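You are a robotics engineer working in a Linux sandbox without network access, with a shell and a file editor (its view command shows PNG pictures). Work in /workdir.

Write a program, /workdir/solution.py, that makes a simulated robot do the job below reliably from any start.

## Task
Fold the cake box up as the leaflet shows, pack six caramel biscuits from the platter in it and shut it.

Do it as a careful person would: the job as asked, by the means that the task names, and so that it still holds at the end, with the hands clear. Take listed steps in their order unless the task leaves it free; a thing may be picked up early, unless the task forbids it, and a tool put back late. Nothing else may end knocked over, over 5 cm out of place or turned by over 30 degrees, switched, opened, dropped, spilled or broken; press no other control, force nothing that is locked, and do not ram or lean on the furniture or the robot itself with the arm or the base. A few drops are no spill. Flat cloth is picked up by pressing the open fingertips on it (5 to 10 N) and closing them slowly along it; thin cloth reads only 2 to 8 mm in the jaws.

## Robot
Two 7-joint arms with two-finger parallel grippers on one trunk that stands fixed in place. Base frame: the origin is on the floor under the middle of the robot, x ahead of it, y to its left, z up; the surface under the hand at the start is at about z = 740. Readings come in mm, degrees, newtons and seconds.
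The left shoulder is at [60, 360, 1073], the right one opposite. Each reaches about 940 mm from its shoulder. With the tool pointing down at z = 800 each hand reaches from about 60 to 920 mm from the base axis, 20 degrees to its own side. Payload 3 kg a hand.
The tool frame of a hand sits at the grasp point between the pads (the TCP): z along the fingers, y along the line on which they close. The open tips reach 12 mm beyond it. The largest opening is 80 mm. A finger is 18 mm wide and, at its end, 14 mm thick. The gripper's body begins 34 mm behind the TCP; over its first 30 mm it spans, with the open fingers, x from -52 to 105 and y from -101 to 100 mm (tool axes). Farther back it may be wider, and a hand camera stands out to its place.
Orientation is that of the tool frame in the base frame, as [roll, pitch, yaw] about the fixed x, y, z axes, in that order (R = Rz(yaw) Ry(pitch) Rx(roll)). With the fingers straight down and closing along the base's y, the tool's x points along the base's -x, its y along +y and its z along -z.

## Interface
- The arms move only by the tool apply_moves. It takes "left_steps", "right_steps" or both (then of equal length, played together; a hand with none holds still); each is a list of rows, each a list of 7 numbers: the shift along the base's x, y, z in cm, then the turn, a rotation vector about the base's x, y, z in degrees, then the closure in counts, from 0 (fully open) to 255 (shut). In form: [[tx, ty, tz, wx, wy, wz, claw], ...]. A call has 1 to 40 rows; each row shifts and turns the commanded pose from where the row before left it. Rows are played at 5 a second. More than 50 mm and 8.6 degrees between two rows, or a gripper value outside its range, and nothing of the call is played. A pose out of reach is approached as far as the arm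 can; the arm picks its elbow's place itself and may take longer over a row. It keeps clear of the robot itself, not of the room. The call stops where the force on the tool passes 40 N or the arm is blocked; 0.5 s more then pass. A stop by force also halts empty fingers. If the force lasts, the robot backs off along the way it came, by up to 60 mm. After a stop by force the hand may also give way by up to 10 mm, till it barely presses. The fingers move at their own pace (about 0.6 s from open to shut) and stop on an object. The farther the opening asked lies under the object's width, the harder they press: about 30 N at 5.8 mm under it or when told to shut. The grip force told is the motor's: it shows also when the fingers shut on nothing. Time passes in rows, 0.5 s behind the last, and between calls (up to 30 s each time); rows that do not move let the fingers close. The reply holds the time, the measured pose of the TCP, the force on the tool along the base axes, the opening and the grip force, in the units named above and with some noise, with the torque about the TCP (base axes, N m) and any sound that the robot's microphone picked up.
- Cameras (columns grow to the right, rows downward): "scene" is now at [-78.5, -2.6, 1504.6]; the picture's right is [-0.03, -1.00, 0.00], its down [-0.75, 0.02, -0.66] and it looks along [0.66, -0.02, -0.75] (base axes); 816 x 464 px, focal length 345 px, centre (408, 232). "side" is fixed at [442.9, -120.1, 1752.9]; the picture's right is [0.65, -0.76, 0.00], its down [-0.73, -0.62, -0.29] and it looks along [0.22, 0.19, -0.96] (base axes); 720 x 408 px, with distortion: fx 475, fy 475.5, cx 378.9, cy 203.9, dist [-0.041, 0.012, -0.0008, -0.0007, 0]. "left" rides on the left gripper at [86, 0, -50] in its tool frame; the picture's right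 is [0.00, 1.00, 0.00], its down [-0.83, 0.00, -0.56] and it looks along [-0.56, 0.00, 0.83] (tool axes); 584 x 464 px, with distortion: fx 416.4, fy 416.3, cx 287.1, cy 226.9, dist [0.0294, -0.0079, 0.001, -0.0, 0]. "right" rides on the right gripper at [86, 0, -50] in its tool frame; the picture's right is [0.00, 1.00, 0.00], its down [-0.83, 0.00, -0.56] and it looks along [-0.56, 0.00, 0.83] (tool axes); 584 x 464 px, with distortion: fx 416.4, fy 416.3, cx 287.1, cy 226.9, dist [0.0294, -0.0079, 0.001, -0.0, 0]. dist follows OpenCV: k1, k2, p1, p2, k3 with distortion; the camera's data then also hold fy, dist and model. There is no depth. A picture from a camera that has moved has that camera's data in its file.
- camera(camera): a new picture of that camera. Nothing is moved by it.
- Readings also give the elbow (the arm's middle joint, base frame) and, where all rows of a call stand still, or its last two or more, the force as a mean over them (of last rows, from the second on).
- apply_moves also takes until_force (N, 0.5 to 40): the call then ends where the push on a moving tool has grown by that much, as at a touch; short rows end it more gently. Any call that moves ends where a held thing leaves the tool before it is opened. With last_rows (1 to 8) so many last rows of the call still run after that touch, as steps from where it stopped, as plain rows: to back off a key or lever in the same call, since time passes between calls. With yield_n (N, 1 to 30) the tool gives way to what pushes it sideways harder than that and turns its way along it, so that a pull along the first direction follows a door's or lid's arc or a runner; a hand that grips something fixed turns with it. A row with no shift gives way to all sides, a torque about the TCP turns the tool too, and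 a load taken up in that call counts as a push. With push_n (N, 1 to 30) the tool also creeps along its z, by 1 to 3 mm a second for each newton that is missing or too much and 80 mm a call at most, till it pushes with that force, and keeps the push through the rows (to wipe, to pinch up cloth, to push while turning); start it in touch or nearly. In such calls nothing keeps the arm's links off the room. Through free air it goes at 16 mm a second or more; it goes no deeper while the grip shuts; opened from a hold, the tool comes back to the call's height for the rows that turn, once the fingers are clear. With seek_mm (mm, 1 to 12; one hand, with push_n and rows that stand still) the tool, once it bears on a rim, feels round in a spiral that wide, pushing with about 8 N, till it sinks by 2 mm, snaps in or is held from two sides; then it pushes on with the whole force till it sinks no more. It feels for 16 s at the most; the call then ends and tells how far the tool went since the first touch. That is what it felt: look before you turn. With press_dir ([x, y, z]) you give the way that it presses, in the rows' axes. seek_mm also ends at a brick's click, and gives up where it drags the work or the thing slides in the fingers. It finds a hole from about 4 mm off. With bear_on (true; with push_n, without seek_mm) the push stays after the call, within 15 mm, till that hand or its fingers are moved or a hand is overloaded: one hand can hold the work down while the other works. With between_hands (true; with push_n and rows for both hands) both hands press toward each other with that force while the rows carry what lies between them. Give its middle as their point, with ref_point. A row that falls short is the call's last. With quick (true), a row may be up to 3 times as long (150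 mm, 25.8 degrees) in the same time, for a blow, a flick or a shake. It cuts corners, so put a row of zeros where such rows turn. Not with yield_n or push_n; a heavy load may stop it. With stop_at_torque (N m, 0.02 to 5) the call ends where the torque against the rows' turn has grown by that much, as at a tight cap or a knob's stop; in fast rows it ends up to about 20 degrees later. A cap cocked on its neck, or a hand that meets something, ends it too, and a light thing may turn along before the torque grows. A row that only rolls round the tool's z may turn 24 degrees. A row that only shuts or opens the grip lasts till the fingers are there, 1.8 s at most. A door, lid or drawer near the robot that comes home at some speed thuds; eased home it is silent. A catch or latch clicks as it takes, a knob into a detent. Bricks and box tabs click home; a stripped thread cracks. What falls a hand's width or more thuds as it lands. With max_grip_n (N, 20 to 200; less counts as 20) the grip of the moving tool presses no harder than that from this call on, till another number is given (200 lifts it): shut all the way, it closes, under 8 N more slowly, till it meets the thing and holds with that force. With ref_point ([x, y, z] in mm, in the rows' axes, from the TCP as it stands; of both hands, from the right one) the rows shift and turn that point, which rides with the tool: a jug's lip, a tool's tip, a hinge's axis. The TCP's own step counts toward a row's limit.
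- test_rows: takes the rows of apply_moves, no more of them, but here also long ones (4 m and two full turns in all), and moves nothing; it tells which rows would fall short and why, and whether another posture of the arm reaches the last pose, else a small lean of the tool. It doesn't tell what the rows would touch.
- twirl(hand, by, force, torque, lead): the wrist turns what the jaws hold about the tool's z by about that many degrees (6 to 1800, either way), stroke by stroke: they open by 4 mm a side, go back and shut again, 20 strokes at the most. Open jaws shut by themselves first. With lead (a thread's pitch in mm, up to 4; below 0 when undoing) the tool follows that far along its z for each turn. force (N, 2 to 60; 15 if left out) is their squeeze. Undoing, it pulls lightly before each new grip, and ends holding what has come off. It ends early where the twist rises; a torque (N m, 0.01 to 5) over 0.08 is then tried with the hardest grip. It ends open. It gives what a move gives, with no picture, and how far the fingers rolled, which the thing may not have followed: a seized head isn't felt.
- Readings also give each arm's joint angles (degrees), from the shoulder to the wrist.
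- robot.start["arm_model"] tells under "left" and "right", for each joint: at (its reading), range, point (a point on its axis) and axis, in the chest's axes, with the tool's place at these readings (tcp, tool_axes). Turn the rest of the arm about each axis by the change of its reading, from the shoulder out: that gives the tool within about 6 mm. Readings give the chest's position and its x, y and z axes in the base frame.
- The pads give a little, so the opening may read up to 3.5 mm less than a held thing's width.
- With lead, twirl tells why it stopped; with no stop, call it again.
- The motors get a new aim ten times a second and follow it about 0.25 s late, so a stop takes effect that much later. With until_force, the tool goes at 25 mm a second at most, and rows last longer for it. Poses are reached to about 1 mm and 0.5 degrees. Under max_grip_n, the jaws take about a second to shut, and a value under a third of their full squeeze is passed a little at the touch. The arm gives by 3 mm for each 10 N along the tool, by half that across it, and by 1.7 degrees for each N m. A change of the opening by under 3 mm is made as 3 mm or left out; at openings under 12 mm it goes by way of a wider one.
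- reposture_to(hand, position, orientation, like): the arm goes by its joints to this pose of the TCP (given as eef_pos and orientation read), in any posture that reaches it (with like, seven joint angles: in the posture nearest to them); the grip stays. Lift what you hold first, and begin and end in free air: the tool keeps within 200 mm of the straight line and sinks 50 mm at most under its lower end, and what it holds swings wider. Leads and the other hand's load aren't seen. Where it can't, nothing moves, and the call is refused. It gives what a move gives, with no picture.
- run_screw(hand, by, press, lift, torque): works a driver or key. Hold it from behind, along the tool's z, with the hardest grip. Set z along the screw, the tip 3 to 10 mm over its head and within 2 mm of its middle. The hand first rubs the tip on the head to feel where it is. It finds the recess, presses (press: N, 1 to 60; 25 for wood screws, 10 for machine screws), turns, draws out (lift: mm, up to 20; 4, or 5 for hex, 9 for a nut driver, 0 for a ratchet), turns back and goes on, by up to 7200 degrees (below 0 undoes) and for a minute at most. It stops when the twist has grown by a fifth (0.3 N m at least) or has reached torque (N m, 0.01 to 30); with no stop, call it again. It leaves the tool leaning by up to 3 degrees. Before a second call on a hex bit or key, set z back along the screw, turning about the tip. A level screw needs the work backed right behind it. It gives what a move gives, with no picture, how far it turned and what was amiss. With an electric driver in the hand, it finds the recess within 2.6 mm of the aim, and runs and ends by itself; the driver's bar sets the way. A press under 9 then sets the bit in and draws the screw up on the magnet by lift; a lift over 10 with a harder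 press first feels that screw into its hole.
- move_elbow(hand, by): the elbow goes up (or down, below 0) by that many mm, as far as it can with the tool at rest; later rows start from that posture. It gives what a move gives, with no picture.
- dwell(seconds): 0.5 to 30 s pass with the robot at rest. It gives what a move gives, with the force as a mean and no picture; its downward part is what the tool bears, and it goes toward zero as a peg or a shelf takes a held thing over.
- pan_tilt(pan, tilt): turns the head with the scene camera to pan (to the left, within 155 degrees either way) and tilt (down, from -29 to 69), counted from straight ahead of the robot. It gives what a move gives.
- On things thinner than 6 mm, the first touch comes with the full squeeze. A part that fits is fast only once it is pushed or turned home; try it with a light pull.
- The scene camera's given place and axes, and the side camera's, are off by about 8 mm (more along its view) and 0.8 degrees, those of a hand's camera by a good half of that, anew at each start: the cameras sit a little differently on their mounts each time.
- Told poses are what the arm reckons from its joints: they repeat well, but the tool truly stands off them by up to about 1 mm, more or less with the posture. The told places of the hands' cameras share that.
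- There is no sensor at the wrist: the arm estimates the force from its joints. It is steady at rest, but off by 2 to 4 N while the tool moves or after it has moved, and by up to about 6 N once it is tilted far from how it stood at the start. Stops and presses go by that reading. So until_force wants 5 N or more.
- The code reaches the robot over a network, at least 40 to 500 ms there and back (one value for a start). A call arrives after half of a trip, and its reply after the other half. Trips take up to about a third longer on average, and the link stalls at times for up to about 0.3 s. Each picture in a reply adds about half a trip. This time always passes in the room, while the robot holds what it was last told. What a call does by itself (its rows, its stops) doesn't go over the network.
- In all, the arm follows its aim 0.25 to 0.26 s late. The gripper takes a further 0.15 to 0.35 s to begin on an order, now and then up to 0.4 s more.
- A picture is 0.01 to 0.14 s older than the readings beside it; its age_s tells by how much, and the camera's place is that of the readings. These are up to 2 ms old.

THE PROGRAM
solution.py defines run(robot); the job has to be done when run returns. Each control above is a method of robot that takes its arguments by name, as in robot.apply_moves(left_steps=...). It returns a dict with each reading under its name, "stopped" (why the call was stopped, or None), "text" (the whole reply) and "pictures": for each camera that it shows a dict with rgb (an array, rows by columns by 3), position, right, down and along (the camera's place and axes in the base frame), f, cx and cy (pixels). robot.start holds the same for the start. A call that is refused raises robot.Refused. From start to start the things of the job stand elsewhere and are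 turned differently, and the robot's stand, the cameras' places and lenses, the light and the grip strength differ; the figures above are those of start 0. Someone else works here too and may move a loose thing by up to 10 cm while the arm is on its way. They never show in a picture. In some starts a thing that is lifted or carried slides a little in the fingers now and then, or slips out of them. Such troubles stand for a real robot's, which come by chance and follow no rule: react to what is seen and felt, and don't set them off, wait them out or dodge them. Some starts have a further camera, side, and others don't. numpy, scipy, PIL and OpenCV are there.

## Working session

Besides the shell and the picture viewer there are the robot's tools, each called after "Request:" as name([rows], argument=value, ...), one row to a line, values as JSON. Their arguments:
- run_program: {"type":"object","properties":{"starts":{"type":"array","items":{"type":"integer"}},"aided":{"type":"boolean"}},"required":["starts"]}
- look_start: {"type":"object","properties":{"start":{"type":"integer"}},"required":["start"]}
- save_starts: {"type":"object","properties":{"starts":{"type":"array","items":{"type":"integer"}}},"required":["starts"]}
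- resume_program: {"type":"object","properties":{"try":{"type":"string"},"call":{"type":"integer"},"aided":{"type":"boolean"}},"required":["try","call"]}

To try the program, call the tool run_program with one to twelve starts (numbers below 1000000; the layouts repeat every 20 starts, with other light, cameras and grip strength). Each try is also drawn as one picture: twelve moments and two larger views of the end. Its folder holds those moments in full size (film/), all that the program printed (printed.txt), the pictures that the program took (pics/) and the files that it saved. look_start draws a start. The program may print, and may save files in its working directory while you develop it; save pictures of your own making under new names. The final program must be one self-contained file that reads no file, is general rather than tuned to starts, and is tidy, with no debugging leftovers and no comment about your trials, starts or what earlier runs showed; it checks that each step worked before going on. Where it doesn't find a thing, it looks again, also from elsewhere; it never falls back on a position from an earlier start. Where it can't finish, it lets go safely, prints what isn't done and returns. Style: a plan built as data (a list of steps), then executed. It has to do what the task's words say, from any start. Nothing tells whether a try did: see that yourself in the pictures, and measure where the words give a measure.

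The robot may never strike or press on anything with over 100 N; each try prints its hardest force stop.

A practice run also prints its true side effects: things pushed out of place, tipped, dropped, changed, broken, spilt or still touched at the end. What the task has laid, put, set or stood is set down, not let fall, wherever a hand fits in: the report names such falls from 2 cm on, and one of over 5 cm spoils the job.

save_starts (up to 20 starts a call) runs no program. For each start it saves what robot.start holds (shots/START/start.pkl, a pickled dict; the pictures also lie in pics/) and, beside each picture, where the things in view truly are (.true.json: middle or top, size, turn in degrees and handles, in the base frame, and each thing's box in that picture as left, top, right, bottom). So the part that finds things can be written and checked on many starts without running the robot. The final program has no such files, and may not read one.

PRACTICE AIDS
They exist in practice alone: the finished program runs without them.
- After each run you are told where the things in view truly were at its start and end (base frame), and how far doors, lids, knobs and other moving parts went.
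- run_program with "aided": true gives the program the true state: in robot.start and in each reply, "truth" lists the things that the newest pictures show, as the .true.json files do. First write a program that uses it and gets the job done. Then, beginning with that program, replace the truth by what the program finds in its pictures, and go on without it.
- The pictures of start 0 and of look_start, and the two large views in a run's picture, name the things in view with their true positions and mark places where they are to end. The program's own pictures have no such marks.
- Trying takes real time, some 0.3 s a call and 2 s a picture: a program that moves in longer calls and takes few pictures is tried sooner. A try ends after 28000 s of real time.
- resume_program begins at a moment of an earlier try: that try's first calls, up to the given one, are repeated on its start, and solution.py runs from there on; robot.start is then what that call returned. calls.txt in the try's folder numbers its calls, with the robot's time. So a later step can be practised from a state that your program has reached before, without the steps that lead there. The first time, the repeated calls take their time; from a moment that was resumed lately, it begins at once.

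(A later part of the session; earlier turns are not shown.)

View /workdir/dev/m112.png

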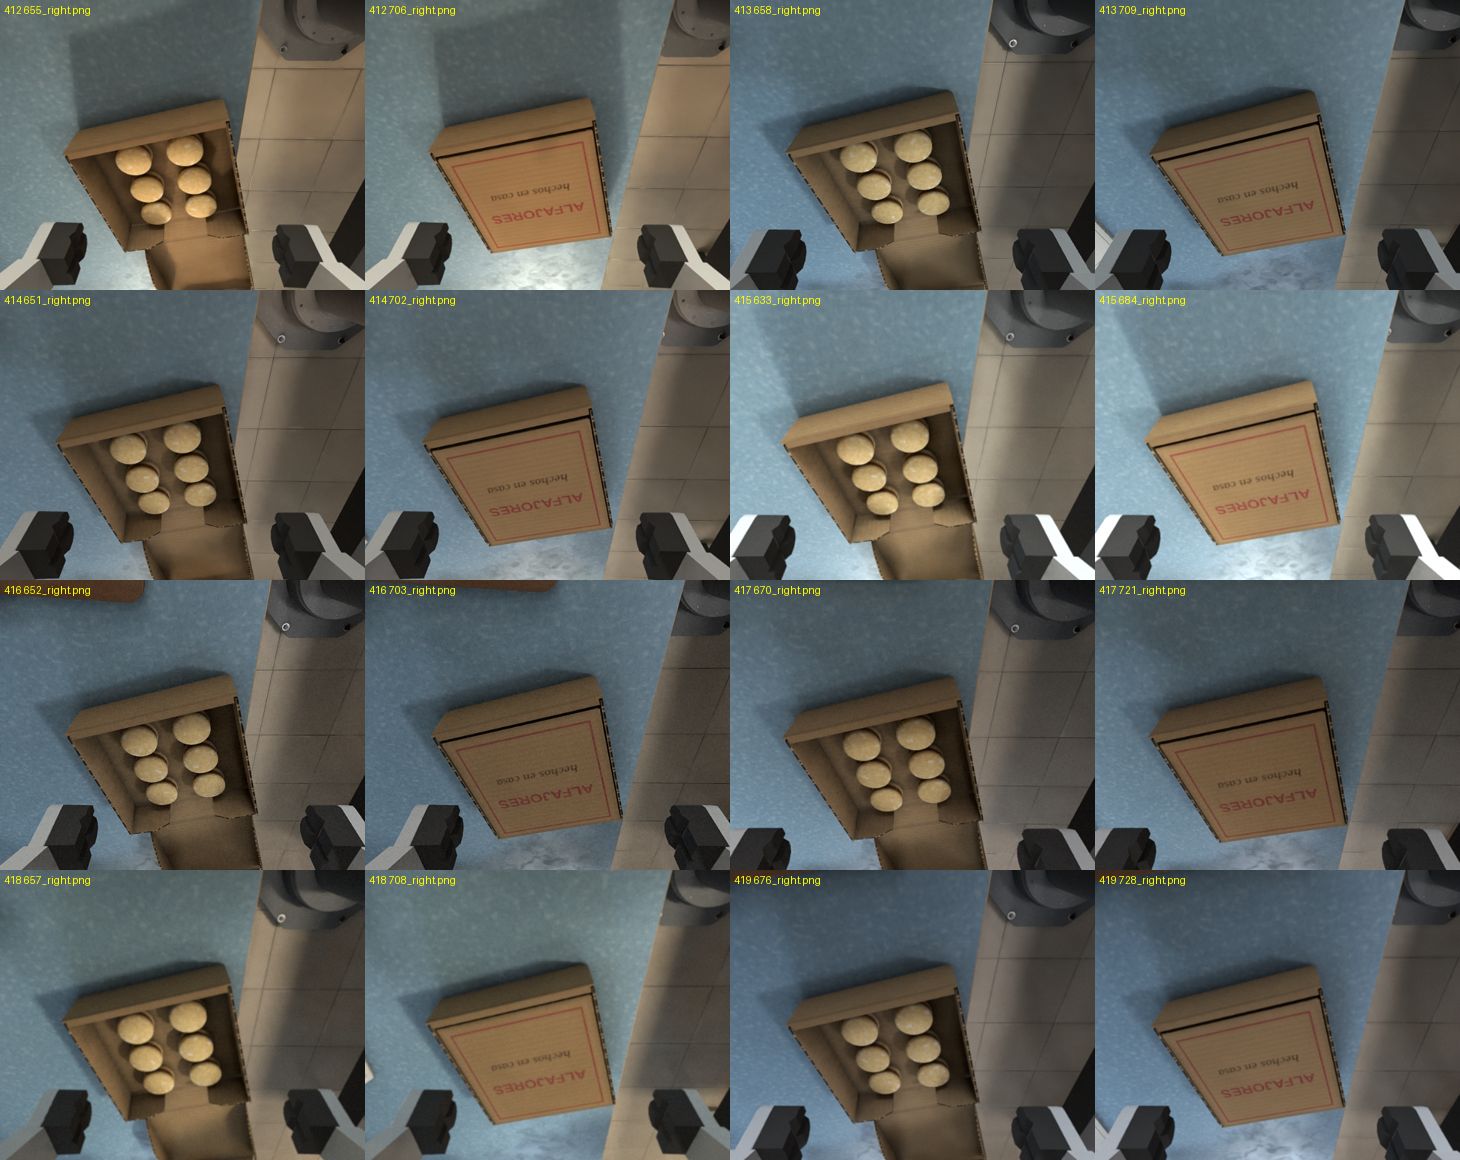

